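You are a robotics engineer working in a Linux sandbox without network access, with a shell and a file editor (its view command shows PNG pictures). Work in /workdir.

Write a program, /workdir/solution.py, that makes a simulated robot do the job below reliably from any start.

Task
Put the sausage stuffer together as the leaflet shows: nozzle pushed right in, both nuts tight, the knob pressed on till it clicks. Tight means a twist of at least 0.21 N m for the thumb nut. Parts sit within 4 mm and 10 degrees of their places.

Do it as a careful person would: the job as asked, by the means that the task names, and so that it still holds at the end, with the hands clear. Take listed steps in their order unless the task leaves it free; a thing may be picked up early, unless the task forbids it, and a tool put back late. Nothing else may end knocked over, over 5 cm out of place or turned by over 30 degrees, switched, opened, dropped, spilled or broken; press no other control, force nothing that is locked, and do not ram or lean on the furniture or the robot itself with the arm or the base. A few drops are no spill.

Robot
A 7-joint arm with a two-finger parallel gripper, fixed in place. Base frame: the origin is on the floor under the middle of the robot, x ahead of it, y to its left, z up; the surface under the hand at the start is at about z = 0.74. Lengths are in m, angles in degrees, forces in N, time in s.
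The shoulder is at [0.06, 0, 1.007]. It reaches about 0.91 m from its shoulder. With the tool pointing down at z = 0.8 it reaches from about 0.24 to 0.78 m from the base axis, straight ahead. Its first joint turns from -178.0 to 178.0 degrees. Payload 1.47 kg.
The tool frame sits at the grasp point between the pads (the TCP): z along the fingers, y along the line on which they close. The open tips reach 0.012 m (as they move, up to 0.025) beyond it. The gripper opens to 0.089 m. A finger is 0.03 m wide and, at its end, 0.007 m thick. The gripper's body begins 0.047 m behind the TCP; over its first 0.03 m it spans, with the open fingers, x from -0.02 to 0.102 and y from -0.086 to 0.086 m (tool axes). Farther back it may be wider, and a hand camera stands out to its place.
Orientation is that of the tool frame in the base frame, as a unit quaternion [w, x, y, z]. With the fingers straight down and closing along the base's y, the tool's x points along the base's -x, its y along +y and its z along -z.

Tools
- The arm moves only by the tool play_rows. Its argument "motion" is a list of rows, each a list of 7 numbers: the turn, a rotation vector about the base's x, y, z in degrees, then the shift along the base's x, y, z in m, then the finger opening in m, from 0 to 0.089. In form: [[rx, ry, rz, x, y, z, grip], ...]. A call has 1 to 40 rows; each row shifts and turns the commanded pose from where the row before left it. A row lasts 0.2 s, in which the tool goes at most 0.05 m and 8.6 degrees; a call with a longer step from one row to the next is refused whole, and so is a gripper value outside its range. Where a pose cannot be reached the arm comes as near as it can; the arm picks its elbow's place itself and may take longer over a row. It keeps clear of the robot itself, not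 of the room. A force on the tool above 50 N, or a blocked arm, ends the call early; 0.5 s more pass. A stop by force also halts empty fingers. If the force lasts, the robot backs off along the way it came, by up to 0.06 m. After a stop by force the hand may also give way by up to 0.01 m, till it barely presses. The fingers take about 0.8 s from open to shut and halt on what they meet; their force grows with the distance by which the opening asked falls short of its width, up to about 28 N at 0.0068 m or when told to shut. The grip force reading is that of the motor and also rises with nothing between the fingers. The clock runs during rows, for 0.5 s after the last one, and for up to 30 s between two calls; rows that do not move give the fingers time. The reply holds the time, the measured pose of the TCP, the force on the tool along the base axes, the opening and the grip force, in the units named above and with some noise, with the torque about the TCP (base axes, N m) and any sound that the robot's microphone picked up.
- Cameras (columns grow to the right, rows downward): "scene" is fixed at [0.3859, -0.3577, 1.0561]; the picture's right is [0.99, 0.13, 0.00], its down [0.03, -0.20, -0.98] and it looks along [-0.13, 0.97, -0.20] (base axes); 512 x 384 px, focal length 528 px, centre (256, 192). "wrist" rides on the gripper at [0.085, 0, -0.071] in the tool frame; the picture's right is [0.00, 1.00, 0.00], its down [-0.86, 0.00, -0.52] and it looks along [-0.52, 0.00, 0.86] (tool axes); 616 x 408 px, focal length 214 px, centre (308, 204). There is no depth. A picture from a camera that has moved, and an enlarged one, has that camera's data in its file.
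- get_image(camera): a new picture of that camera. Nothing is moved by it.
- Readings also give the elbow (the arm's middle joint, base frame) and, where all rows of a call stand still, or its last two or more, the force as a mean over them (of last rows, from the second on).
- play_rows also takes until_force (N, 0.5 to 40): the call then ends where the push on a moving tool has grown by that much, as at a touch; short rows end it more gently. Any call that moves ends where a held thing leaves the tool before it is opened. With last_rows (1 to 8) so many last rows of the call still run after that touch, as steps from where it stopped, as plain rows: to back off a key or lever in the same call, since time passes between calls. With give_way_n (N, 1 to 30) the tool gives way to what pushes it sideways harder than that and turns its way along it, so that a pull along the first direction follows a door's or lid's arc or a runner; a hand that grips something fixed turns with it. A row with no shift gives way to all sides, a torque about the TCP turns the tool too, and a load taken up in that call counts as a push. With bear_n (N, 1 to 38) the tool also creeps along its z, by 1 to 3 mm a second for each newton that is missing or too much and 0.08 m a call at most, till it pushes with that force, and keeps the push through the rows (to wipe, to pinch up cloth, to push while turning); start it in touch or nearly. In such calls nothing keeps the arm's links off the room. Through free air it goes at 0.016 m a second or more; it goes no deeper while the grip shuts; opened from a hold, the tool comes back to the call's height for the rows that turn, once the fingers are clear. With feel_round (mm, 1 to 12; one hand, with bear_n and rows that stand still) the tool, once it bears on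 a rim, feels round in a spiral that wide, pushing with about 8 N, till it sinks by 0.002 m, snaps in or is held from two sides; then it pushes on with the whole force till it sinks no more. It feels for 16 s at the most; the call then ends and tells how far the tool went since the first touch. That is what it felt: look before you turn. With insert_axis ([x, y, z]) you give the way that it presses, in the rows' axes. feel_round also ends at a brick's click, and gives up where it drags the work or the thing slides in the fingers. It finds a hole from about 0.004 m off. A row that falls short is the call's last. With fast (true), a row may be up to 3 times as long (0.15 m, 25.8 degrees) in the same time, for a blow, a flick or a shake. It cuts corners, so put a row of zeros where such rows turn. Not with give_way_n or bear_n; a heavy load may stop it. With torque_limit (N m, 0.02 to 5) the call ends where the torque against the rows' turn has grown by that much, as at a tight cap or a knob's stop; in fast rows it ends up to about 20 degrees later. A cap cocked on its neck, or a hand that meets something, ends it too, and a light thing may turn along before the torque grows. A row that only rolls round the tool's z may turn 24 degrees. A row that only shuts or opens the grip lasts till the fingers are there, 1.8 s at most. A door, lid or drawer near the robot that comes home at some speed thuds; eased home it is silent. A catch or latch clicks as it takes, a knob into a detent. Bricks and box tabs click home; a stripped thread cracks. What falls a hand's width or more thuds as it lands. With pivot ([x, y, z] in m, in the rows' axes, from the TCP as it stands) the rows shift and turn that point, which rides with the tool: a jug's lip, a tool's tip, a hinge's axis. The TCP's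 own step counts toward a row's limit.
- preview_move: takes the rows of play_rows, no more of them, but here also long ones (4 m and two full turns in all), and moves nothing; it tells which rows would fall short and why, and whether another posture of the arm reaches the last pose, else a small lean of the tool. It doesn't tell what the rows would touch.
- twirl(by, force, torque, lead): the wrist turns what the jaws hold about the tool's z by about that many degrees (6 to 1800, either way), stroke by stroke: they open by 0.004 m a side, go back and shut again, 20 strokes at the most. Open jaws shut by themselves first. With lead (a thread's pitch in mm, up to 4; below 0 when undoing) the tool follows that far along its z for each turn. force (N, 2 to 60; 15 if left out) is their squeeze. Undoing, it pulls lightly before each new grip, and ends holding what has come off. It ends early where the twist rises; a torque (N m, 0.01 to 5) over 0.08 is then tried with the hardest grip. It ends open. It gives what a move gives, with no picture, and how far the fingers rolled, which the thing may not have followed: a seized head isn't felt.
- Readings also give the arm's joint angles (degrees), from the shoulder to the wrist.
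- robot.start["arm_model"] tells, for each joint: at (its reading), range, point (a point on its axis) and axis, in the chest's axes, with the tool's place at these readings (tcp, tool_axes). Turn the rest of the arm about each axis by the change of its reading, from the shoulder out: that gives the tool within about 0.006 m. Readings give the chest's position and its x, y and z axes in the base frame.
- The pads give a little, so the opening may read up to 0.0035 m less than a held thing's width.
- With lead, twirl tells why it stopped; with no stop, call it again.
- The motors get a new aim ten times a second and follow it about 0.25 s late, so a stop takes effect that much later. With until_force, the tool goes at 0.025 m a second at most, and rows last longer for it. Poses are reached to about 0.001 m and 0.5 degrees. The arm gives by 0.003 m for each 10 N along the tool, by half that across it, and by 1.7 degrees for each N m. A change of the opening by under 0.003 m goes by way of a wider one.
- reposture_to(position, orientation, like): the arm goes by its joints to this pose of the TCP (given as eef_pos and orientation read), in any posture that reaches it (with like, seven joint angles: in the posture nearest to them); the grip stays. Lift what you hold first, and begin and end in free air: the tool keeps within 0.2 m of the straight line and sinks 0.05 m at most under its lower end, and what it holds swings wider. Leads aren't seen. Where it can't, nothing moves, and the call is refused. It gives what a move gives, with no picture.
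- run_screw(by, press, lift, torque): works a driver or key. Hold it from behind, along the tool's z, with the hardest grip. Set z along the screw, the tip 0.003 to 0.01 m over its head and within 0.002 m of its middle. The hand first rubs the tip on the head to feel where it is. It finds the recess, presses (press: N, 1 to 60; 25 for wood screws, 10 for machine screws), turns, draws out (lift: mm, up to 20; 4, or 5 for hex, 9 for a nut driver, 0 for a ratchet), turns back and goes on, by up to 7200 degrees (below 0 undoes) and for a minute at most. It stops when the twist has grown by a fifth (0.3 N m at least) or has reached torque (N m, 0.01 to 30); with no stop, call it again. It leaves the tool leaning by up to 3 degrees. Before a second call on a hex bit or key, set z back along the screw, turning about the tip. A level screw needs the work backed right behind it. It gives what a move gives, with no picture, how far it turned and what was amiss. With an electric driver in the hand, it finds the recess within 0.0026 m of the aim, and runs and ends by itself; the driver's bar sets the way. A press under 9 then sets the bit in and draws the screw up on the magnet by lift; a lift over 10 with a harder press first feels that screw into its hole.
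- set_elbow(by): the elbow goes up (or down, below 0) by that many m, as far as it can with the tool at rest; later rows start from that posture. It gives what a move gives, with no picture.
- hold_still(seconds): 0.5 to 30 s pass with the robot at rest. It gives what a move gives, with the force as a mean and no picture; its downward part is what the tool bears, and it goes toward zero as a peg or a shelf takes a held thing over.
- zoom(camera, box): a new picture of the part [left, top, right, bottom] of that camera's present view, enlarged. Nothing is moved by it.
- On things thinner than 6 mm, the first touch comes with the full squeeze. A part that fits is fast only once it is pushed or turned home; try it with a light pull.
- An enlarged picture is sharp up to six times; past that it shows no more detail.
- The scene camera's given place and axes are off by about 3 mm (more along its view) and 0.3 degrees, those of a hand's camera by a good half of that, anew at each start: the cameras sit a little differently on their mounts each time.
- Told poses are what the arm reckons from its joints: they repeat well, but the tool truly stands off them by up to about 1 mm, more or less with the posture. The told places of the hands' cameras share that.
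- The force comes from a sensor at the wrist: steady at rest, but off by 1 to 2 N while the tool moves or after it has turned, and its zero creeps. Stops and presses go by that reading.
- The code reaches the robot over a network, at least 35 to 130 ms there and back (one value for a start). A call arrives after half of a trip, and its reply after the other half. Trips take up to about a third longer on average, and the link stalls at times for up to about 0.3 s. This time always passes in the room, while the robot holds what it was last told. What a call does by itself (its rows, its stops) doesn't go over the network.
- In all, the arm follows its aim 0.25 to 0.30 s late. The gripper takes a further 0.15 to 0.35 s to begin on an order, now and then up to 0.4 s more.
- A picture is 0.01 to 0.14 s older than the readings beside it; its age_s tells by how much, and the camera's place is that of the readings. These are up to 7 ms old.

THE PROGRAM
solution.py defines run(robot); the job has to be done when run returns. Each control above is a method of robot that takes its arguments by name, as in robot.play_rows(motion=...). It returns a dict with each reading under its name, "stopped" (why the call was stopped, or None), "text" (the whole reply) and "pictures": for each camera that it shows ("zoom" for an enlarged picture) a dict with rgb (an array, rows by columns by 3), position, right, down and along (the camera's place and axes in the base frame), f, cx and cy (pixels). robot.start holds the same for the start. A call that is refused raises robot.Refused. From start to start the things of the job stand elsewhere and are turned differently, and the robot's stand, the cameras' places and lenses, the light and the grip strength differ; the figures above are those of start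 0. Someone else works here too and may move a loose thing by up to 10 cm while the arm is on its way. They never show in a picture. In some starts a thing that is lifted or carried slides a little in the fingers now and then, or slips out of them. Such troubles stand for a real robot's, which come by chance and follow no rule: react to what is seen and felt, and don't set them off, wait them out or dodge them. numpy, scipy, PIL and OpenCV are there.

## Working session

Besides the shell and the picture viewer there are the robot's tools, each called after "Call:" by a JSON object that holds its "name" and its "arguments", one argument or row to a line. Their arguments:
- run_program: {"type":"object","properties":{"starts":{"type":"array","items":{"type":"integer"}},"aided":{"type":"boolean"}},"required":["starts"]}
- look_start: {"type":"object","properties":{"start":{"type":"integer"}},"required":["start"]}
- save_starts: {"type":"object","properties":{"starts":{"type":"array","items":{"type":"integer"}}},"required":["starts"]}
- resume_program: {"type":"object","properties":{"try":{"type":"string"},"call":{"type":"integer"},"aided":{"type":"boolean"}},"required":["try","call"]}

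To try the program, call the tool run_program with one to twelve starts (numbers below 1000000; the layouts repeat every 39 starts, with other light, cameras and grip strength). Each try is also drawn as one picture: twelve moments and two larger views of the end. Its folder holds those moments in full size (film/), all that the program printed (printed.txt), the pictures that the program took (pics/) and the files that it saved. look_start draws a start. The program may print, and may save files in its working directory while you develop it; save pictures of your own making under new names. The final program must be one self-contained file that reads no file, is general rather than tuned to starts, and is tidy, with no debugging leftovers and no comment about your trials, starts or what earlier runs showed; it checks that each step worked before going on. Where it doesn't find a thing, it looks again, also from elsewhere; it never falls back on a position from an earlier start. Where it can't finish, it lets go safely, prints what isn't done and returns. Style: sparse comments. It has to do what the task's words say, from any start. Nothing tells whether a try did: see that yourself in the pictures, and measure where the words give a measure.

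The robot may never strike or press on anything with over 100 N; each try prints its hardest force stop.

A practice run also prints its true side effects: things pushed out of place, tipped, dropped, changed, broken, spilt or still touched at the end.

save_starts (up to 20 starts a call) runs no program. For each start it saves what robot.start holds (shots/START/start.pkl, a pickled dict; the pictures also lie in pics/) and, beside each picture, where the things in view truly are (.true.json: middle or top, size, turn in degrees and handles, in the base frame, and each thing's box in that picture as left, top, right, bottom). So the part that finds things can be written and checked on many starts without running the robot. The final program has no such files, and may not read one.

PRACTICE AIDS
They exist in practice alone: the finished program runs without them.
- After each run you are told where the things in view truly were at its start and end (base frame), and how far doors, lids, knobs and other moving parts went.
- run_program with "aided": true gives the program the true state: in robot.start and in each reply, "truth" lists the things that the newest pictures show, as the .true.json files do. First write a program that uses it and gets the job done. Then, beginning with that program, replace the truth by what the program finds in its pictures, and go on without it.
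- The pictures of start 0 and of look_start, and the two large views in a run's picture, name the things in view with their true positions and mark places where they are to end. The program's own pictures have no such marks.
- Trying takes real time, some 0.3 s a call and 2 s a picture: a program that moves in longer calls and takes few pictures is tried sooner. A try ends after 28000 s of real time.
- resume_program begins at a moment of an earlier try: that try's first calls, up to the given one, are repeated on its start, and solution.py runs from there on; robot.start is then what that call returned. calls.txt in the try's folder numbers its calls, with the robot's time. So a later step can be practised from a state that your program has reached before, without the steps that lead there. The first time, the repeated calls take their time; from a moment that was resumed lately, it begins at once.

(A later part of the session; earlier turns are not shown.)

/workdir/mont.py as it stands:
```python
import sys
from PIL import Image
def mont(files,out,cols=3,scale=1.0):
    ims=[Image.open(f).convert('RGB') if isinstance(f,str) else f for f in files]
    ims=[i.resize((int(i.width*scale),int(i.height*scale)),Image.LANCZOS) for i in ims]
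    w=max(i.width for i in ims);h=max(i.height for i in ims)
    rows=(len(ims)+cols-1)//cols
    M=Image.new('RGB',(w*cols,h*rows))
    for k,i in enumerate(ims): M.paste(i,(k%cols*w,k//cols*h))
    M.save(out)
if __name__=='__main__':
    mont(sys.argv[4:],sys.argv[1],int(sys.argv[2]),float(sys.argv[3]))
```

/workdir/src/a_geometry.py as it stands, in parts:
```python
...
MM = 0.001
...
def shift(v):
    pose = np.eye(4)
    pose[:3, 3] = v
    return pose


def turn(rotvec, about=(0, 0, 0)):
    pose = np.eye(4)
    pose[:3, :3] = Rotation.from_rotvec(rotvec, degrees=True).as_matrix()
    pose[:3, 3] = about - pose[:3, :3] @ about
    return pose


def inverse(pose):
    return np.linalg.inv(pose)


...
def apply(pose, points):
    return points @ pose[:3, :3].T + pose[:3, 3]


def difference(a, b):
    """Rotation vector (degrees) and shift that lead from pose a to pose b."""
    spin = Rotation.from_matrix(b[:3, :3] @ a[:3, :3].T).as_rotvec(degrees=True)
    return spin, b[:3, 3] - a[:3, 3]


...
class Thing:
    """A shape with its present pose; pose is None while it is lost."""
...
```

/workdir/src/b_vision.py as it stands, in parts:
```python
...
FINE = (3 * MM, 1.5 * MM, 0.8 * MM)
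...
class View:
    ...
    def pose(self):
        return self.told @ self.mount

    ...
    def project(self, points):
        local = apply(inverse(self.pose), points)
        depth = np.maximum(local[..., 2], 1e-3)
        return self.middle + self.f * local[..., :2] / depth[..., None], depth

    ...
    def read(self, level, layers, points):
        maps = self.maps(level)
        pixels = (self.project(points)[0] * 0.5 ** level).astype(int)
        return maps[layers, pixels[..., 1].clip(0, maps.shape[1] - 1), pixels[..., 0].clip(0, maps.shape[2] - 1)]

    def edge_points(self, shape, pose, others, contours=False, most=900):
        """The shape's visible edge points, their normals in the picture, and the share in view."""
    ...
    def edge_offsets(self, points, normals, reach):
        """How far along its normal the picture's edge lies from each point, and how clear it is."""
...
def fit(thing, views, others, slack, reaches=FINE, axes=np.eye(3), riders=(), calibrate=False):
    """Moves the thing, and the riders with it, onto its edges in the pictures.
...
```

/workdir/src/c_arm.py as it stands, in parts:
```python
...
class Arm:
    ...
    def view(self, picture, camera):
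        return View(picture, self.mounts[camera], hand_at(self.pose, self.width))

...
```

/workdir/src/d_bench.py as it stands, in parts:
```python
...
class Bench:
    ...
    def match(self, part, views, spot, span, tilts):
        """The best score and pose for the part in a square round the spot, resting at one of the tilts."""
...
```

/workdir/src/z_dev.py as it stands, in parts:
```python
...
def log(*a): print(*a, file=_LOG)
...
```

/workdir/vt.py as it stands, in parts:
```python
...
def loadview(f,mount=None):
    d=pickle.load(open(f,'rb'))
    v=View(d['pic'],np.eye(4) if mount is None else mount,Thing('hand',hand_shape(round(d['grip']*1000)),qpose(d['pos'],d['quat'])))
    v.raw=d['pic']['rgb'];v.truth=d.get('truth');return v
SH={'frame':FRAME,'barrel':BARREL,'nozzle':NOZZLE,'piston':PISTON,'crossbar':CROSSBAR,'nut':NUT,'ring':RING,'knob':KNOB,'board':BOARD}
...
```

```bash
cd /workdir; cat >> src/b_vision.py <<'E'


class Imprint:
    """The edges of a held part just where a picture showed them, by which to follow it if it slides."""

    def __init__(self, part, view):
        points, normals, _ = view.edge_points(part.shape, part.pose, [])
        across = normals @ view.pose[:3, :2].T
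        for reach in FINE[1:]:
            offsets, clear = view.edge_offsets(points, normals, reach)
            points = points + across * offsets[:, None]
        tangents = np.cross(across, view.pose[:3, 2]) @ part.pose[:3, :3]
        self.rows = np.c_[apply(inverse(part.pose), points), tangents, clear][clear > 0.6]
        self.bounds, self.solids = part.shape.bounds, part.shape.solids

    def outline(self, _eye):
        return self.rows

    def support(self, pose, view):
        """The share of the edges that the picture shows at this pose."""
        points, normals, _ = view.edge_points(self, pose, [])
        if len(points) < 6:
            return 0
        offsets, clear = view.edge_offsets(points, normals, FINE[-1])
        near = abs(offsets) < 0.2 * MM + 0.0012 * view.project(points)[1]
        return np.average(near & (clear > 0.2), weights=normals[:, 1] ** 2 + 0.05)

    def track(self, pose, view):
        """The part's pose, changed only if the picture clearly shows it elsewhere, and the support for it."""
        best = self.support(pose, view), pose
        if best[0] < 0.6:
            needed, tool = best[0] + 0.2, view.hand.pose
            for drop, spin in product((0, 3, -3, 6, 10, 15), (0, 8, -8)):
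                guess = Thing('held', self, shift(-Z * drop * MM) @ turn(tool[:3, 1] * spin, tool[:3, 3]) @ pose)
                fit(guess, [view], [], (1, 6, 1, 3 * MM, 0.4 * MM, 4 * MM), axes=tool[:3, :3])
                support = self.support(guess.pose, view)
                if support > max(needed, best[0] + 0.02):
                    best = support, guess.pose
        return best[1], best[0]
E
cat > t_imp.py <<'E'
from vt import *
import re
for D in sys.argv[1:]:
  L=open(D+'/log.txt').read().split('\n'); pos=None
  for i,l in enumerate(L):
    m=re.match(r'   @ (.*) before pick c=\[(.*?)\] tilt=(\S+) yaw=(\S+)',l)
    if m:
        nm=m[1].split()[-1]; c=np.array(m[2].split(),float)/1000; th=Thing(nm,SH[nm])
        th.pose=shift(c)@turn(Z*float(m[4]))@turn(X*float(m[3]))@shift(-th.middle); imp=None
    m=re.match(r'  #(\d+) pic .*see_load',l)
    if not m: continue
    v=loadview(f'{D}/v{int(m[1]):03d}.pkl'); T=v.hand.pose
    if imp is None:
        imp=Imprint(th,v); hold=inverse(T)@th.pose; print(nm,len(imp.rows),'self',round(imp.support(th.pose,v),2)); continue
    f=lambda P:'%s %s'%(difference(hold,inverse(T)@P)[0].round(1),(1000*(apply(inverse(T)@P,th.middle)-apply(hold,th.middle))).round(1))
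    P,s=imp.track(T@hold,v); t0=time.time()
    P2,s2=imp.track(shift(Z*0.005)@turn(T[:3,1]*5,T[:3,3])@T@hold,v)
    print('   ',m[1],round(imp.support(T@hold,v),2),round(s,2),f(P),'| from off:',round(s2,2),f(P2),f'{time.time()-t0:.1f}s')
E
python3 t_imp.py runs/017_start19 runs/017_start0
```

```text
barrel 98 self 1.0
    39 0.82 0.82 [ 0. -0. -0.] [-0.  0.  0.] | from off: 0.85 [-0.  -0.1  0. ] [-0.2 -0.1  0.1] 0.1s
    41 0.56 0.78 [ 0.3  0.1 -0.2] [-0.7  1.   0.3] | from off: 0.78 [ 0.3  0.1 -0.2] [-0.6  1.   0.2] 0.1s
    47 0.64 0.64 [-0. -0.  0.] [-0.  0. -0.] | from off: 0.73 [0.4 0.3 0. ] [-1.  1.  1.] 0.1s
    49 0.51 0.74 [ 0.4  0.2 -0.3] [-0.5  1.   0.4] | from off: 0.78 [ 0.4  0.2 -0.2] [-0.5  1.   0.4] 0.1s
nozzle 66 self 0.98
    71 0.39 0.96 [ 0.   0.2 -0. ] [-0.1 -0.1 -0.5] | from off: 0.96 [-0.   0.5 -0. ] [ 0.2 -0.1 -0.7] 0.1s
    73 0.18 0.89 [ 0.  -0.1  0.1] [-0.4  0.1 -0.3] | from off: 0.88 [-0.1  0.2  0.1] [-0.   0.1 -0.7] 0.1s
    77 0.32 0.86 [-0.  -2.3  0.1] [-0.3 -0.   0.3] | from off: 0.86 [-0.  -2.   0.1] [-0. -0.  0.] 0.1s
    79 0.4 0.91 [ 0.1 -2.7  0.1] [-0.6 -0.1  0.9] | from off: 0.89 [-0. -2.  0.] [ 0.1 -0.1  0.2] 0.1s
piston 118 self 1.0
    101 0.88 0.88 [-0. -0.  0.] [ 0. -0.  0.] | from off: 0.92 [ 0.  -0.1  0. ] [-0.1 -0.1  0.4] 0.1s
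    103 0.38 0.79 [ 0.1 -0.2  0. ] [1.5 0.4 0.2] | from off: 0.81 [ 0.1 -0.   0. ] [1.1 0.4 0.5] 0.1s
crossbar 107 self 1.0
    124 0.81 0.81 [ 0.  0. -0.] [0. 0. 0.] | from off: 0.88 [ 0. -0.  0.] [-0.   0.1  0.1] 0.1s
    126 0.75 0.75 [-0. -0. -0.] [-0.  0.  0.] | from off: 0.86 [ 0.1 -0.2  0.1] [-0.1  0.1  0.6] 0.1s
    132 0.32 0.66 [ 0.  -2.5  0.3] [-1.1  0.2 -4. ] | from off: 0.6 [0.1 4.2 0.2] [ 0.7  0.3 -0. ] 0.1s
    134 0.37 0.8 [ 0.1  2.9 -0. ] [-0.3  0.2  0.3] | from off: 0.82 [ 0.1  3.2 -0.1] [ 0.2  0.2 -0.3] 0.1s
nut 58 self 0.99
    156 0.84 0.84 [ 0. -0.  0.] [-0.  0. -0.] | from off: 0.92 [ 0.3  0.1 -0.1] [-0.1  0.3  0.1] 0.1s
    158 0.77 0.77 [-0. -0. -0.] [0. 0. 0.] | from off: 0.89 [ 0.2  0.7 -0.1] [ 0.9  0.2 -0.8] 0.1s
nut 45 self 0.97
    198 0.64 0.64 [0. 0. 0.] [ 0.  0. -0.] | from off: 0.93 [0.2 0.9 0. ] [ 0.5  0.  -0.8] 0.1s
    200 0.31 0.77 [-0.2  3.3  0. ] [ 3.3 -0.3 -2. ] | from off: 0.77 [-0.3  3.1  0. ] [ 3.  -0.4 -1.7] 0.1s
    206 0.09 0.95 [-0.1  0.6  0. ] [ 2.3 -0.2 -0.2] | from off: 0.93 [-0.1  0.5  0. ] [ 2.3 -0.2 -0.2] 0.1s
    208 0.19 0.82 [-0.2  3.1  0. ] [ 3.  -0.3 -0.9] | from off: 0.82 [-0.1  2.9  0. ] [ 3.  -0.3 -1. ] 0.1s
    214 0.22 0.95 [-0.1  0.2 -0. ] [ 2.1 -0.2  0.1] | from off: 0.93 [-0.1  0.3 -0. ] [ 2.1 -0.2  0. ] 0.1s
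ring 43 self 1.0
    259 0.97 0.97 [0. 0. 0.] [-0.  0.  0.] | from off: 0.99 [ 0.1 -0.3  0. ] [ 0.1  0.2 -0. ] 0.1s
    261 0.15 0.98 [-0.1 -0.  -0. ] [-0.5 -0.1 -0.1] | from off: 0.98 [-0.1  0.3  0. ] [-0.  -0.1 -0.6] 0.1s
    266 0.99 0.99 [ 0. -0.  0.] [0. 0. 0.] | from off: 0.99 [0.1 0.1 0. ] [-0.   0.  -0.2] 0.1s
    268 0.29 1.0 [-0.2 -0.1  0. ] [-0.4 -0.1 -0.2] | from off: 0.99 [-0.1  0.2  0. ] [ 0.2 -0.2 -0.8] 0.1s
    274 0.3 0.9 [ 0.  -0.2 -0. ] [-0.8  0.  -0.2] | from off: 0.9 [ 0.   0.1 -0. ] [-0.3  0.  -0.7] 0.1s
knob 61 self 1.0
    291 0.96 0.96 [-0. -0. -0.] [-0. -0. -0.] | from off: 0.97 [ 0.1 -0.1  0. ] [ 0.1 -0.  -0.2] 0.1s
    293 0.04 0.98 [-0.  -0.2 -0. ] [ 1.3 -0.  -0.1] | from off: 0.98 [-0.   0.1 -0. ] [ 1.5 -0.1 -0.2] 0.1s
barrel 138 self 1.0
    31 0.85 0.85 [ 0. -0.  0.] [ 0. -0.  0.] | from off: 0.87 [ 0.1 -0.1  0. ] [ 0.3  0.3 -0.4] 0.1s
    33 0.55 0.77 [0.  0.2 0. ] [ 0.6  0.2 -0.3] | from off: 0.79 [0.  0.1 0. ] [ 0.7  0.2 -0.5] 0.1s
barrel 105 self 1.0
    80 0.82 0.82 [ 0. -0. -0.] [-0.  0.  0.] | from off: 0.87 [ 0.  -0.2  0.1] [ 0.2  0.1 -0.3] 0.1s
    82 0.61 0.61 [ 0.  0. -0.] [-0.  0. -0.] | from off: 0.89 [ 0.   0.1 -0.2] [0.3 0.3 0.1] 0.1s
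    88 0.81 0.81 [ 0.  0. -0.] [0. 0. 0.] | from off: 0.88 [-0.1  0.  -0.1] [ 0.3 -0.2 -0.3] 0.1s
    90 0.85 0.85 [0. 0. 0.] [-0.  0.  0.] | from off: 0.9 [-0.  -0.  -0.2] [ 0.2  0.2 -0.3] 0.1s
    96 0.94 0.94 [0. 0. 0.] [-0.  0.  0.] | from off: 0.9 [ 0.  -0.  -0.1] [ 0.1  0.  -0.1] 0.1s
piston 109 self 1.0
    113 0.39 1.0 [ 0.   0.2 -0. ] [ 0.2 -0.2  0.5] | from off: 1.0 [ 0.   0.2 -0. ] [ 0.1 -0.1  0.5] 0.1s
    115 0.98 0.98 [0. 0. 0.] [ 0. -0.  0.] | from off: 0.97 [0.1 0.1 0. ] [-0.1 -0.1  0.3] 0.1s
nozzle 68 self 1.0
    135 0.78 0.78 [ 0.  0. -0.] [0. 0. 0.] | from off: 1.0 [-0.   0.1 -0. ] [ 0.6  0.2 -0.4] 0.1s
    137 0.72 0.72 [-0.  0.  0.] [0. 0. 0.] | from off: 0.96 [ 0.  -0.1  0.1] [ 0.1  0.3 -0.4] 0.1s
    143 0.6 0.6 [-0.  0.  0.] [-0.  0.  0.] | from off: 1.0 [ 0.  -0.2  0.1] [ 0.6  0.1 -0.8] 0.1s
    145 0.58 1.0 [ 0.  -0.5  0.2] [ 0.2  0.2 -0.2] | from off: 1.0 [ 0.  -0.3  0.2] [ 0.4  0.2 -0.4] 0.1s
    151 0.37 0.96 [ 0.1 -2.2  0.4] [ 0.1  0.4 -0.1] | from off: 0.96 [ 0.  -2.   0.4] [ 0.4  0.4 -0.4] 0.1s
piston 109 self 1.0
    170 0.55 0.96 [ 0.1  0.1 -0. ] [ 0.  -0.2  0.6] | from off: 0.96 [ 0.1  0.2 -0. ] [-0.2 -0.2  0.9] 0.1s
    172 0.51 0.89 [ 0.2 -0.  -0. ] [ 0.1 -0.6  0.3] | from off: 0.89 [ 0.2  0.  -0. ] [ 0.1 -0.6  0.3] 0.1s
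crossbar 95 self 1.0
    205 0.45 0.93 [-0.2 -0.2 -0.2] [ 0.2 -0.4  0.1] | from off: 0.9 [-0.2 -0.  -0.2] [ 0.4 -0.4 -0.2] 0.1s
crossbar 102 self 1.0
    225 0.54 0.9 [ 0.1 -0.  -0. ] [-0.3  0.1 -0.1] | from off: 0.93 [ 0.1  0.  -0. ] [-0.3  0.1 -0.1] 0.1s
    227 0.41 0.89 [ 0.1 -0.5  0.1] [-0.4  0.4  0.3] | from off: 0.81 [ 0.1 -0.1  0.1] [-0.2  0.4 -0.3] 0.1s
    233 0.57 0.81 [ 0.1 -1.6  0.1] [-0.4  0.2 -0.4] | from off: 0.76 [ 0.1 -1.6  0.1] [-0.5  0.2 -0.3] 0.1s
    235 0.46 0.77 [ 0.1 -1.   0. ] [ 0.2  0.2 -1.3] | from off: 0.77 [ 0.1 -1.   0. ] [ 0.2  0.3 -1.3] 0.1s
    241 0.24 0.65 [ 0.2 -3.6  0. ] [-0.3  0.4 -0.3] | from off: 0.67 [ 0.2 -3.5  0. ] [-0.2  0.4 -0.4] 0.1s
    245 0.29 0.7 [ 0.1 -2.   0.1] [ 0.2  0.2 -1. ] | from off: 0.72 [ 0.1 -1.8  0.1] [ 0.4  0.2 -1.4] 0.1s
nut 56 self 1.0
    267 0.66 0.66 [ 0. -0. -0.] [0. 0. 0.] | from off: 0.97 [ 0.3  0.3 -0.1] [ 1.3  0.3 -0.9] 0.1s
    269 0.98 0.98 [-0.  0.  0.] [-0.  0.  0.] | from off: 0.97 [ 0.1  0.1 -0. ] [ 0.2  0.  -0.4] 0.1s
    275 0.94 0.94 [ 0. -0. -0.] [0. 0. 0.] | from off: 0.97 [ 0.1  0.2 -0. ] [ 0.5  0.1 -0.4] 0.1s
    277 0.82 0.82 [ 0. -0. -0.] [-0.  0. -0.] | from off: 0.97 [ 0.2  0.2 -0. ] [ 0.4  0.2 -0.6] 0.1s
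    283 0.88 0.88 [ 0. -0. -0.] [-0. -0.  0.] | from off: 0.98 [ 0.2  0.1 -0. ] [ 0.5  0.1 -0.6] 0.1s
    287 0.39 0.94 [ 0.1  5.5 -0. ] [ 0.3  0.2 -0.4] | from off: 0.99 [ 0.2  6.9 -0. ] [ 1.8  0.1 -1.8] 0.1s
    293 0.37 0.94 [ 0.2  5.5 -0. ] [ 0.1  0.3 -0.2] | from off: 0.94 [ 0.3  6.1 -0. ] [ 0.9  0.3 -0.9] 0.1s
```

```bash
cd /workdir; cat > t.py <<'E'
from vt import *
import re
D='runs/017_start19'
for f in sorted(glob.glob(D+'/v*.pkl'))[:75]:
    d=pickle.load(open(f,'rb')); v=loadview(f); C=inverse(v.hand.pose)@v.told
    print(f[-7:-4],d['who'][5:25].ljust(20),(C[:3,3]*1000).round(1),np.round(difference(turn(Y*-31)@turn(Z*90),C)[0],2),d['pic'].get('age_s'),round(v.f), v.middle.round(1))
print({k:(x if k!='rgb' else 0) for k,x in d['pic'].items()})
E
python3 t.py
```

```text
003 survey               [ 85.9  -1.1 -71.3] [-0.07 -0.17  0.02] 0.042 214 [308. 204.]
005 survey               [ 83.8  -0.9 -71.5] [-0.03 -0.03  0.04] 0.037 432 [306.6 289.8]
007 survey               [ 86.3  -1.1 -71.5] [-0.17 -0.2  -0.01] 0.048 559 [319.3 345.9]
009 survey               [ 85.2   1.4 -71.1] [ 0.04 -0.27  0.03] 0.04 437 [299.6 312.8]
011 locate<attempt       [ 85.8  -1.6 -71.5] [-0.07 -0.16 -0.02] 0.044 349 [307.8 244.1]
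013 locate<attempt       [ 86.1  -1.6 -71.3] [-0.1  -0.17 -0.04] 0.022 349 [307.8 244.3]
015 locate<attempt       [ 86.   -1.5 -71.5] [-0.2  -0.15 -0.05] 0.047 349 [307.4 244.1]
017 refit<take           [ 86.9  -0.9 -71.5] [-0.13 -0.17 -0.06] 0.043 617 [320.4 222. ]
021 locate<attempt       [ 86.1  -1.3 -71.2] [-0.09 -0.19  0.05] 0.033 349 [305.5 244.5]
023 locate<attempt       [ 85.8  -1.2 -71.2] [-0.04 -0.2   0.03] 0.035 348 [306.4 244.7]
025 locate<attempt       [ 86.   -1.1 -71.4] [-0.1  -0.19  0.06] 0.046 348 [306.1 244.7]
027 refit<take           [ 86.6  -0.8 -72. ] [-0.03 -0.14 -0.01] 0.017 617 [318.1 222.7]
028 check_surroundings<t [ 86.7  -0.7 -72.1] [-0.03 -0.11  0.02] 0.041 214 [308. 204.]
037 see_load<take        [ 86.5  -0.3 -71.6] [-0.1  -0.2   0.05] 0.039 392 [310.8 124.7]
039 see_load<check_hold  [ 86.3  -0.5 -71.3] [-0.11 -0.21  0.04] 0.042 398 [311.7 127.9]
041 see_load<check_hold  [ 86.    1.2 -71.5] [ 0.13 -0.24 -0.03] 0.04 403 [295.2 106. ]
042 insert<carry         [ 86.    1.1 -71.5] [ 0.13 -0.23 -0.03] 0.03 665 [327.9 293.5]
047 see_load<check_hold  [ 85.9   1.6 -71.4] [ 0.11 -0.19  0.  ] 0.041 400 [289.3 102.1]
049 see_load<check_hold  [ 86.    1.3 -71.5] [ 0.1  -0.16 -0.01] 0.02 400 [289.3 102.1]
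050 insert<carry         [ 86.    1.3 -71.5] [ 0.1  -0.16 -0.01] 0.044 665 [323.3 285.5]
057 verify<install       [ 86.1   1.7 -71.5] [ 0.11 -0.33  0.01] 0.04 564 [278.7 195.2]
059 refit<take           [ 84.1   1.6 -71.3] [ 0.09 -0.14 -0.04] 0.038 696 [307.  177.2]
060 check_surroundings<t [ 84.1   1.6 -71.4] [ 0.08 -0.16 -0.04] 0.028 214 [308. 204.]
069 see_load<take        [ 84.6   1.4 -71.5] [ 0.07 -0.02 -0.04] 0.04 459 [308.   96.8]
071 see_load<check_hold  [ 84.3   1.2 -71.6] [ 0.07 -0.05 -0.02] 0.043 459 [302.7  93.3]
073 see_load<check_hold  [ 84.3   1.7 -71.5] [ 0.09 -0.18  0.11] 0.04 473 [299.3  94.4]
074 insert<carry         [ 84.2   1.7 -71.5] [ 0.1  -0.17  0.11] 0.02 542 [ 297. -108.]
077 see_load<check_hold  [ 84.4   1.5 -71.4] [ 0.22 -0.12 -0.02] 0.039 466 [299.6  93.3]
079 see_load<check_hold  [ 84.5   1.3 -71.1] [ 0.1  -0.15 -0.  ] 0.019 457 [301.4  95.1]
080 insert<carry         [ 84.5   1.3 -71. ] [ 0.1  -0.14  0.01] 0.042 540 [ 305.9 -105.5]
087 verify<install       [ 84.1   1.4 -71.4] [ 0.09 -0.11 -0.03] 0.048 470 [306.2 178.4]
089 refit<take           [ 84.6  -1.9 -71.5] [-0.09 -0.05 -0.04] 0.042 786 [305.3 309.1]
090 check_surroundings<t [ 84.6  -2.  -71.5] [-0.1  -0.05 -0.05] 0.042 214 [308. 204.]
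099 see_load<take        [ 84.7  -1.6 -71.4] [-0.09 -0.05 -0.08] 0.026 378 [315.3 118.3]
101 see_load<check_hold  [ 84.9  -1.6 -71.1] [-0.11 -0.14  0.06] 0.029 402 [321.7 124.4]
103 see_load<check_hold  [ 86.4  -1.1 -71.5] [-0.11 -0.16 -0.07] 0.04 409 [312.1 142.2]
104 insert<carry         [ 86.3  -1.  -71.6] [-0.11 -0.16 -0.06] 0.03 586 [323.3 349. ]
110 verify<install       [ 86.3  -1.  -71.3] [-0.07 -0.25 -0.01] 0.034 621 [311.5 289.2]
112 refit<take           [ 86.5   0.9 -71.5] [ 0.03 -0.24  0.01] 0.029 385 [306.9 223.5]
113 check_surroundings<t [ 86.4   0.9 -71.5] [ 0.03 -0.24  0.04] 0.039 214 [308. 204.]
122 see_load<take        [ 86.6   0.4 -71.7] [-0.03 -0.22  0.02] 0.035 305 [297.7 208. ]
124 see_load<check_hold  [ 86.7   0.5 -71.2] [-0.03 -0.36  0.01] 0.024 303 [295.7 208.9]
126 see_load<check_hold  [ 86.6   0.7 -71.2] [ 0.02 -0.28  0.09] 0.036 305 [295.6 206.8]
127 insert<carry         [ 86.6   0.7 -71.1] [ 0.02 -0.28  0.08] 0.026 301 [307. 175.]
132 see_load<check_hold  [ 86.8   1.  -71.5] [ 0.04 -0.31  0.08] 0.03 305 [295.5 206.9]
134 see_load<check_hold  [ 86.4   0.5 -71.5] [-0.03 -0.24 -0.08] 0.042 312 [292.2 211.3]
135 insert<carry         [ 86.4   0.5 -71.4] [-0.02 -0.25 -0.07] 0.032 300 [307.5 175.3]
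142 verify<install       [ 86.4   0.7 -71.5] [ 0.03 -0.26 -0.03] 0.024 393 [294.6 297.5]
144 refit<take           [ 85.5  -2.1 -71.5] [-0.24 -0.12  0.05] 0.045 1286 [319.1 193.2]
145 check_surroundings<t [ 85.5  -2.1 -71.5] [-0.24 -0.09  0.03] 0.035 214 [308. 204.]
154 see_load<take        [ 85.5  -2.  -71.3] [-0.14 -0.21 -0.01] 0.044 1156 [333.3 -43.1]
156 see_load<check_hold  [ 85.3  -1.3 -71.3] [-0.13 -0.17  0.11] 0.047 1157 [350.6 -44.7]
158 see_load<check_hold  [ 85.8  -1.2 -71.6] [-0.1  -0.19  0.13] 0.025 1281 [363.3 -35.2]
159 insert<carry         [ 85.8  -1.1 -71.6] [-0.09 -0.2   0.14] 0.048 571 [323.2 176.3]
166 verify<install       [ 85.9  -1.4 -71.9] [-0.17 -0.25  0.05] 0.041 1286 [367.1 171. ]
187 refit<take           [ 84.6   1.6 -71.7] [ 0.21 -0.1   0.06] 0.038 1286 [316.7 111. ]
188 check_surroundings<t [ 84.9   1.5 -71.5] [ 0.21 -0.1   0.06] 0.018 214 [308. 204.]
196 see_load<take        [ 84.7   1.5 -71.4] [ 0.19 -0.13 -0.04] 0.047 840 [304.9   8.7]
198 see_load<check_hold  [ 84.2   1.7 -71.4] [ 0.19 -0.1  -0.05] 0.04 845 [294.6   7.9]
200 see_load<check_hold  [ 86.3   0.7 -71.5] [ 0.07 -0.22 -0.  ] 0.041 1174 [276.5 -76.1]
201 insert<carry         [ 86.4   0.8 -71.5] [ 0.08 -0.23 -0.01] 0.045 584 [320.1 158. ]
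206 see_load<check_hold  [ 86.5   1.1 -70.8] [-0.02 -0.25  0.07] 0.026 1053 [284.9  -4.9]
208 see_load<check_hold  [ 86.6   0.9 -71. ] [ 0.05 -0.27  0.01] 0.029 1069 [284.1  -8.8]
209 insert<carry         [ 86.5   0.9 -71. ] [ 0.04 -0.26  0.02] 0.042 575 [313.6 138.7]
214 see_load<check_hold  [ 86.5   0.9 -70.7] [ 0.02 -0.25 -0.09] 0.04 1025 [287.2   1.4]
219 verify<install       [ 86.4   1.2 -71. ] [ 0.1  -0.23 -0.01] 0.026 1078 [281.6  83.4]
247 refit<take           [ 86.4  -0.7 -71.6] [-0.13 -0.22  0.07] 0.025 1286 [300.5 132.6]
248 check_surroundings<t [ 86.4  -0.7 -71.6] [-0.13 -0.21  0.08] 0.021 214 [308. 204.]
257 see_load<take        [ 86.5  -1.2 -71.4] [-0.13 -0.21  0.01] 0.033 1119 [327.6  -8.3]
259 see_load<check_hold  [ 86.7  -0.9 -71.2] [-0.13 -0.27  0.08] 0.036 1189 [332.1 -12.2]
261 see_load<check_hold  [ 85.9  -1.2 -71.6] [-0.04 -0.16  0.08] 0.024 1276 [333.3 -27.8]
262 insert<carry         [ 86.   -1.2 -71.6] [-0.04 -0.14  0.07] 0.038 600 [314.3 164.5]
266 see_load<check_hold  [ 86.3  -1.1 -71.4] [-0.15 -0.22  0.09] 0.029 1276 [333.3 -27.8]
268 see_load<check_hold  [ 85.9  -1.3 -71.8] [-0.13 -0.1   0.1 ] 0.032 1287 [330.8  -6. ]
269 insert<carry         [ 86.   -1.3 -71.8] [-0.13 -0.09  0.09] 0.045 609 [318.2 164.5]
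{'position': array([0.5151, 0.1642, 1.0573]), 'right': array([ 2.427e-01, -9.702e-01, -6.000e-04]), 'down': array([-0.8268, -0.2072,  0.523 ]), 'along': array([-0.5075, -0.1264, -0.8523]), 'f': 609.4, 'cx': 318.2, 'cy': 164.5, 'age_s': 0.045, 'rgb': 0}
```

```bash
cd /workdir; ls; cat build.sh; wc -l src/*; cat src/a_geometry.py
```

```text
__pycache__
build.sh
dimfit.py
e1.py
e2.py
e2b.py
e3.py
e3h.py
e4.py
e5.py
lib0.py
mont.py
pics
pr.sh
rect.py
runs
shots
solution.py
src
start0
t.py
t_hold.py
t_imp.py
t_loc.py
t_plan.py
t_survey.py
tmp
tr.py
vt.py
#!/bin/sh
# sh build.sh [dev] [extra.py]
cd /workdir
cat src/[a-y]_*.py > solution.py
[ -n "$2" ] && cat "$2" >> solution.py
[ "$1" = dev ] && cat src/z_dev.py >> solution.py
python3 -m py_compile solution.py && wc -l solution.py
  279 src/a_geometry.py
  223 src/b_vision.py
  167 src/c_arm.py
  198 src/d_bench.py
  204 src/e_plan.py
  403 src/f_job.py
   42 src/z_dev.py
 1516 total
"""Assembles the sausage stuffer: barrel, nozzle, piston, crossbar, two nuts, stop ring, knob.

Parts are found by matching their shapes to the cameras' pictures. Poses are 4 x 4 matrices in
the base frame; lengths are in metres, except for the shapes, which are drawn in millimetres.
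"""
from functools import cached_property, lru_cache
from itertools import product
from typing import NamedTuple

import cv2
import numpy as np
from scipy.spatial.transform import Rotation

MM = 0.001
X, Y, Z = np.eye(3)
TABLE_TOP = 0.74
BOARD_TOP = 0.754
RED, YELLOW, BLACK, WHITE, STEEL, BLUE = range(6)


# ---------------------------------------------------------------- geometry

def unit(v):
    return v / (np.linalg.norm(v, axis=-1, keepdims=True) + 1e-12)


def wrap(angle):
    return (angle + 180) % 360 - 180


def bearing(v):
    return np.degrees(np.arctan2(v[..., 1], v[..., 0]))


def angle_between(a, b):
    return np.degrees(np.arccos(np.clip((unit(a) * unit(b)).sum(-1), -1, 1)))


def shift(v):
    pose = np.eye(4)
    pose[:3, 3] = v
    return pose


def turn(rotvec, about=(0, 0, 0)):
    pose = np.eye(4)
    pose[:3, :3] = Rotation.from_rotvec(rotvec, degrees=True).as_matrix()
    pose[:3, 3] = about - pose[:3, :3] @ about
    return pose


def inverse(pose):
    return np.linalg.inv(pose)


def swing(a, b):
    """The smallest turn that takes direction a to direction b."""
    return turn(unit(np.cross(a, b)) * angle_between(a, b))


def apply(pose, points):
    return points @ pose[:3, :3].T + pose[:3, 3]


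def difference(a, b):
    """Rotation vector (degrees) and shift that lead from pose a to pose b."""
    spin = Rotation.from_matrix(b[:3, :3] @ a[:3, :3].T).as_rotvec(degrees=True)
    return spin, b[:3, 3] - a[:3, 3]


def spread(length, spacing):
    count = max(1, int(np.ceil(length / spacing)))
    return (np.arange(count) + 0.5) / count


def thin(rows, most):
    return rows if len(rows) <= most else rows[np.linspace(0, len(rows) - 1, most).astype(int)]


def crossing(solids, points, ways, margin):
    """Where the lines points + t * ways enter and leave each convex solid, grown by margin."""
    depth = solids[..., :3] @ points.T + solids[..., 3:] - margin
    rate = solids[..., :3] @ np.atleast_2d(ways).T
    rate = np.where(np.abs(rate) < 1e-9, 1e-9, rate)
    t = -depth / rate
    return np.where(rate < 0, t, -np.inf).max(1), np.where(rate > 0, t, np.inf).min(1)


def blocked(solids, points, eye, margin):
    if not len(solids) or not len(points):
        return np.zeros(len(points), bool)
    enter, leave = crossing(solids, points, eye - points, margin)
    return ((np.maximum(enter, 0) < leave) & (leave < 1)).any(0)


class Shape:
    """A rigid body as convex solids, sharp edges and coloured surface points."""
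    SIDES = 12

    def __init__(self, spacing=4):
        self.spacing = spacing
        self.solids = np.zeros((0, self.SIDES + 2, 4))
        self.edges = np.zeros((0, 4, 3))     # point, tangent, normals of the two faces
        self.flanks = np.zeros((0, 9))       # centre, axis, radius, normal (outward, along)
        self.skin = np.zeros((0, 7))         # point, normal, colour

    def _solid(self, planes, at):
        planes = np.array(planes, float) * [1, 1, 1, MM]
        planes = np.resize(planes, (self.SIDES + 2, 4)) @ inverse(at)
        self.solids = np.concatenate([self.solids, planes[None]])

    def _edge(self, points, tangents, first, second, at):
        rows = np.stack(np.broadcast_arrays(points * MM, tangents, first, second), 1) @ at[:3, :3].T
        rows[:, 0] += at[:3, 3]
        self.edges = np.concatenate([self.edges, rows])

    def _patch(self, points, normals, colour, at):
        normals = np.broadcast_to(normals, points.shape) @ at[:3, :3].T
        rows = np.c_[apply(at, points * MM), normals, np.full(len(points), colour)]
        self.skin = np.concatenate([self.skin, rows])

    def _spokes(self, radius, gap=0):
        share = spread(max(2 * np.pi * radius, 14 * self.spacing), self.spacing)
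        angle = np.radians(-90 + gap + share * (360 - 2 * gap))
        return np.c_[np.cos(angle), np.sin(angle), 0 * angle]

    def lathe(self, profile, at=np.eye(4), gap=0):
        """A turned body. profile: (radius, height, colour) round its section, anticlockwise."""
        corners = np.array([corner[:2] for corner in profile], float)
        steps = np.roll(corners, -1, 0) - corners
        normals = unit(steps[:, ::-1] * [1, -1])
        for i, ((r, z), (dr, dz), (nr, nz)) in enumerate(zip(corners, steps, normals)):
            if r > 0:
                out = self._spokes(r, gap)
                before = out * normals[i - 1, 0] + Z * normals[i - 1, 1]
                self._edge(out * r + Z * z, np.cross(Z, out), before, out * nr + Z * nz, at)
            if dz < 0:
                continue
            for share in spread(np.hypot(dr, dz), self.spacing):
                radius, height = r + share * dr, z + share * dz
                out = self._spokes(radius, gap)
                self._patch(out * radius + Z * height, out * nr + Z * nz, profile[i][2], at)
                if dz > 2 and not gap:
                    row = np.r_[apply(at, Z * height * MM), at[:3, 2], radius * MM, nr, nz]
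                    self.flanks = np.concatenate([self.flanks, row[None]])
            if dz > 0:
                reach = (nr * r + nz * z) - nr * r * (1 - np.cos(np.pi / self.SIDES))
                sides = [(nr * np.cos(a), nr * np.sin(a), nz, -reach)
                         for a in np.arange(self.SIDES) * 2 * np.pi / self.SIDES]
                self._solid(sides + [(0, 0, -1, z), (0, 0, 1, -z - dz)], at)
        return self

    def block(self, low, high, colour, at=np.eye(4)):
        low, high = np.minimum(low, high), np.maximum(low, high)
        size, axes = high - low, np.eye(3)
        self._solid([(*-axes[i], low[i]) for i in range(3)] + [(*axes[i], -high[i]) for i in range(3)], at)
        for i, j, k in ((0, 1, 2), (1, 2, 0), (2, 0, 1)):
            line = low + np.outer(spread(size[i], self.spacing), axes[i] * size[i])
            sheet = (line[:, None] + np.outer(spread(size[j], self.spacing), axes[j] * size[j])).reshape(-1, 3)
            for a in (0, 1):
                self._patch(sheet + a * axes[k] * size[k], axes[k] * (2 * a - 1), colour, at)
                for b in (0, 1):
                    points = line + a * axes[k] * size[k] + b * axes[j] * size[j]
                    self._edge(points, axes[i], axes[k] * (2 * a - 1), axes[j] * (2 * b - 1), at)
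        return self

    def sampled(self, spacing):
        self.spacing = spacing
        return self

    def hole(self, x, radius, heights):
        out = self._spokes(radius)
        for height, facing in zip(heights, (-Z, Z)):
            self._edge(out * radius + X * x + Z * height, np.cross(Z, out), facing, -out, np.eye(4))
        self.skin = self.skin[np.hypot(self.skin[:, 0] / MM - x, self.skin[:, 1] / MM) > radius + 1]
        return self

    @cached_property
    def points(self):
        return np.concatenate([self.edges[:, 0], self.skin[:, :3]])

    @cached_property
    def bounds(self):
        middle = (self.points.min(0) + self.points.max(0)) / 2
        return middle, np.linalg.norm(self.points - middle, axis=1).max()

    def outline(self, eye):
        """Edge points facing the eye, as rows: point, tangent, whether it lies on a contour."""
        facing = np.einsum('nij,nj->ni', self.edges[:, 2:], eye - self.edges[:, 0]) > 0
        rows = [np.c_[self.edges[:, 0], self.edges[:, 1], ~facing.all(1)][facing.any(1)]]
        centre, axis = self.flanks[:, :3], self.flanks[:, 3:6]
        radius, nr, nz = self.flanks[:, 6:].T[:, :, None]
        height = ((eye - centre) * axis).sum(1, keepdims=True)
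        across = eye - centre - height * axis
        cosine = (nr * radius - nz * height) / (nr * np.linalg.norm(across, axis=1, keepdims=True) + 1e-9)
        for side in (-1, 1):
            out = cosine * unit(across) + side * np.sqrt(np.maximum(1 - cosine ** 2, 0)) * np.cross(axis, unit(across))
            found = np.c_[centre + radius * out, nr * axis - nz * out, np.ones(len(out))]
            rows.append(found[np.abs(cosine[:, 0]) < 1])
        rows = np.concatenate(rows)
        return rows[~blocked(self.solids, rows[:, :3], eye, -0.15 * MM)]

    def face(self, eye, most):
        """Some surface points that the eye sees, as rows: point, colour."""
        toward = (self.skin[:, 3:6] * unit(eye - self.skin[:, :3])).sum(1)
        rows = thin(self.skin[toward > 0.3], most)
        return rows[~blocked(self.solids, rows[:, :3], eye, -0.15 * MM)][:, [0, 1, 2, 6]]


# ---------------------------------------------------------------- the things

POST_X = 64 * MM
OUTLET = shift(Z * 20 * MM) @ turn(X * 90)

BOARD = Shape(25).block((-440, -150, -14), (440, 150, 0), BLUE)
CRADLE = Shape().block((-18, -17, 4), (18, 1, 15), BLUE).block((-18, -17, 71), (18, 1, 82), BLUE)
FRAME = Shape(11).block((-89.7, -49.8, 0), (89.7, 49.8, 11.5), RED).sampled(5)
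FRAME.lathe([(31, 14, RED), (36, 14, RED), (36, 27.5, RED), (31, 27.5, RED)], gap=29)
for post_x in (-POST_X, POST_X):
    FRAME.lathe([(0, 14, STEEL), (7, 14, STEEL), (7, 125, STEEL), (4, 125, STEEL), (4, 151, STEEL),
                 (3, 153, STEEL), (0, 153, STEEL)], shift(X * post_x))
TUBE, BARREL = (Shape(6).lathe([(0, 0, STEEL), (28.8, 0, STEEL), (28.8, 110, STEEL), (25.4, 110, STEEL),
                                (25.4, 4, STEEL), (0, 4, STEEL)]).sampled(3) for _ in range(2))
BARREL.lathe([(9.2, 28, STEEL), (12, 28, STEEL), (12, 51.5, STEEL), (9.2, 51.5, STEEL)], OUTLET)
NOZZLE = Shape().lathe([(4.5, 0, WHITE), (7.7, 0, WHITE), (7.7, 18, WHITE), (13, 18, WHITE), (13, 24.2, WHITE),
                        (10.2, 24.2, WHITE), (7.5, 87.7, WHITE), (4.5, 87.7, WHITE)])
PISTON = Shape(5).lathe([(0, 0, WHITE), (25.4, 0, STEEL), (25.4, 18, WHITE), (6, 18, STEEL), (6, 154.2, STEEL),
                         (4, 154.2, STEEL), (4, 165.8, STEEL), (3, 167, STEEL), (0, 167, STEEL)])
CROSSBAR = Shape(5).block((-80, -15, 0), (80, 15, 13), RED)
CROSSBAR.hole(-64, 4.7, (0, 13)).hole(0, 7, (0, 13)).hole(64, 4.7, (0, 13))
NUT = Shape(3).lathe([(4.2, 0, YELLOW), (8, 0, YELLOW), (8, 7.5, BLACK), (15, 7.5, BLACK), (15, 18, BLACK),
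                      (4.2, 18, BLACK)])
RING = Shape(3).lathe([(6.5, 0, YELLOW), (12, 0, YELLOW), (12, 17.8, YELLOW), (6.5, 17.8, YELLOW)])
KNOB = Shape().lathe([(4.5, 0, WHITE), (10, 0, WHITE), (10, 18, WHITE), (21, 18, WHITE), (21, 28.2, WHITE),
                      (15, 34, WHITE), (0, 34, WHITE)])


def finger_reach(opening):
    """How far the finger tips stand beyond the TCP."""
    return np.sqrt(0.055 ** 2 - (opening / 2 - 0.009) ** 2) - 0.030


@lru_cache(maxsize=None)
def hand_shape(opening_mm):
    half, tip = opening_mm / 2, finger_reach(opening_mm * MM) / MM
    hand = Shape(9)
    for side in (-1, 1):
        hand.block((-15, side * half, tip - 40), (15, side * (half + 8), tip), BLACK)
        hand.block((-16, side * half, tip - 56), (16, side * (half + 20), tip - 34), BLACK)
        hand.block((-16, side * 10, -95), (16, side * max(half + 42, 60), tip - 50), BLACK)
    hand.sampled(20)
    hand.block((-38, -52, -150), (38, 52, -47), WHITE)
    hand.block((30, -22, -100), (102, 22, -47), BLACK)
    hand.block((-50, -50, -290), (50, 50, -150), WHITE)
    return hand


class Thing:
    """A shape with its present pose; pose is None while it is lost."""

    def __init__(self, name, shape, pose=None):
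        self.name, self.shape, self.pose = name, shape, pose
        self.middle, self.radius = shape.bounds

    @property
    def centre(self):
        return apply(self.pose, self.middle)

    @property
    def solids(self):
        return self.shape.solids @ inverse(self.pose)

    @property
    def points(self):
        return apply(self.pose, self.shape.points)


def hand_at(pose, opening):
    return Thing('hand', hand_shape(round(opening / MM)), pose)
```

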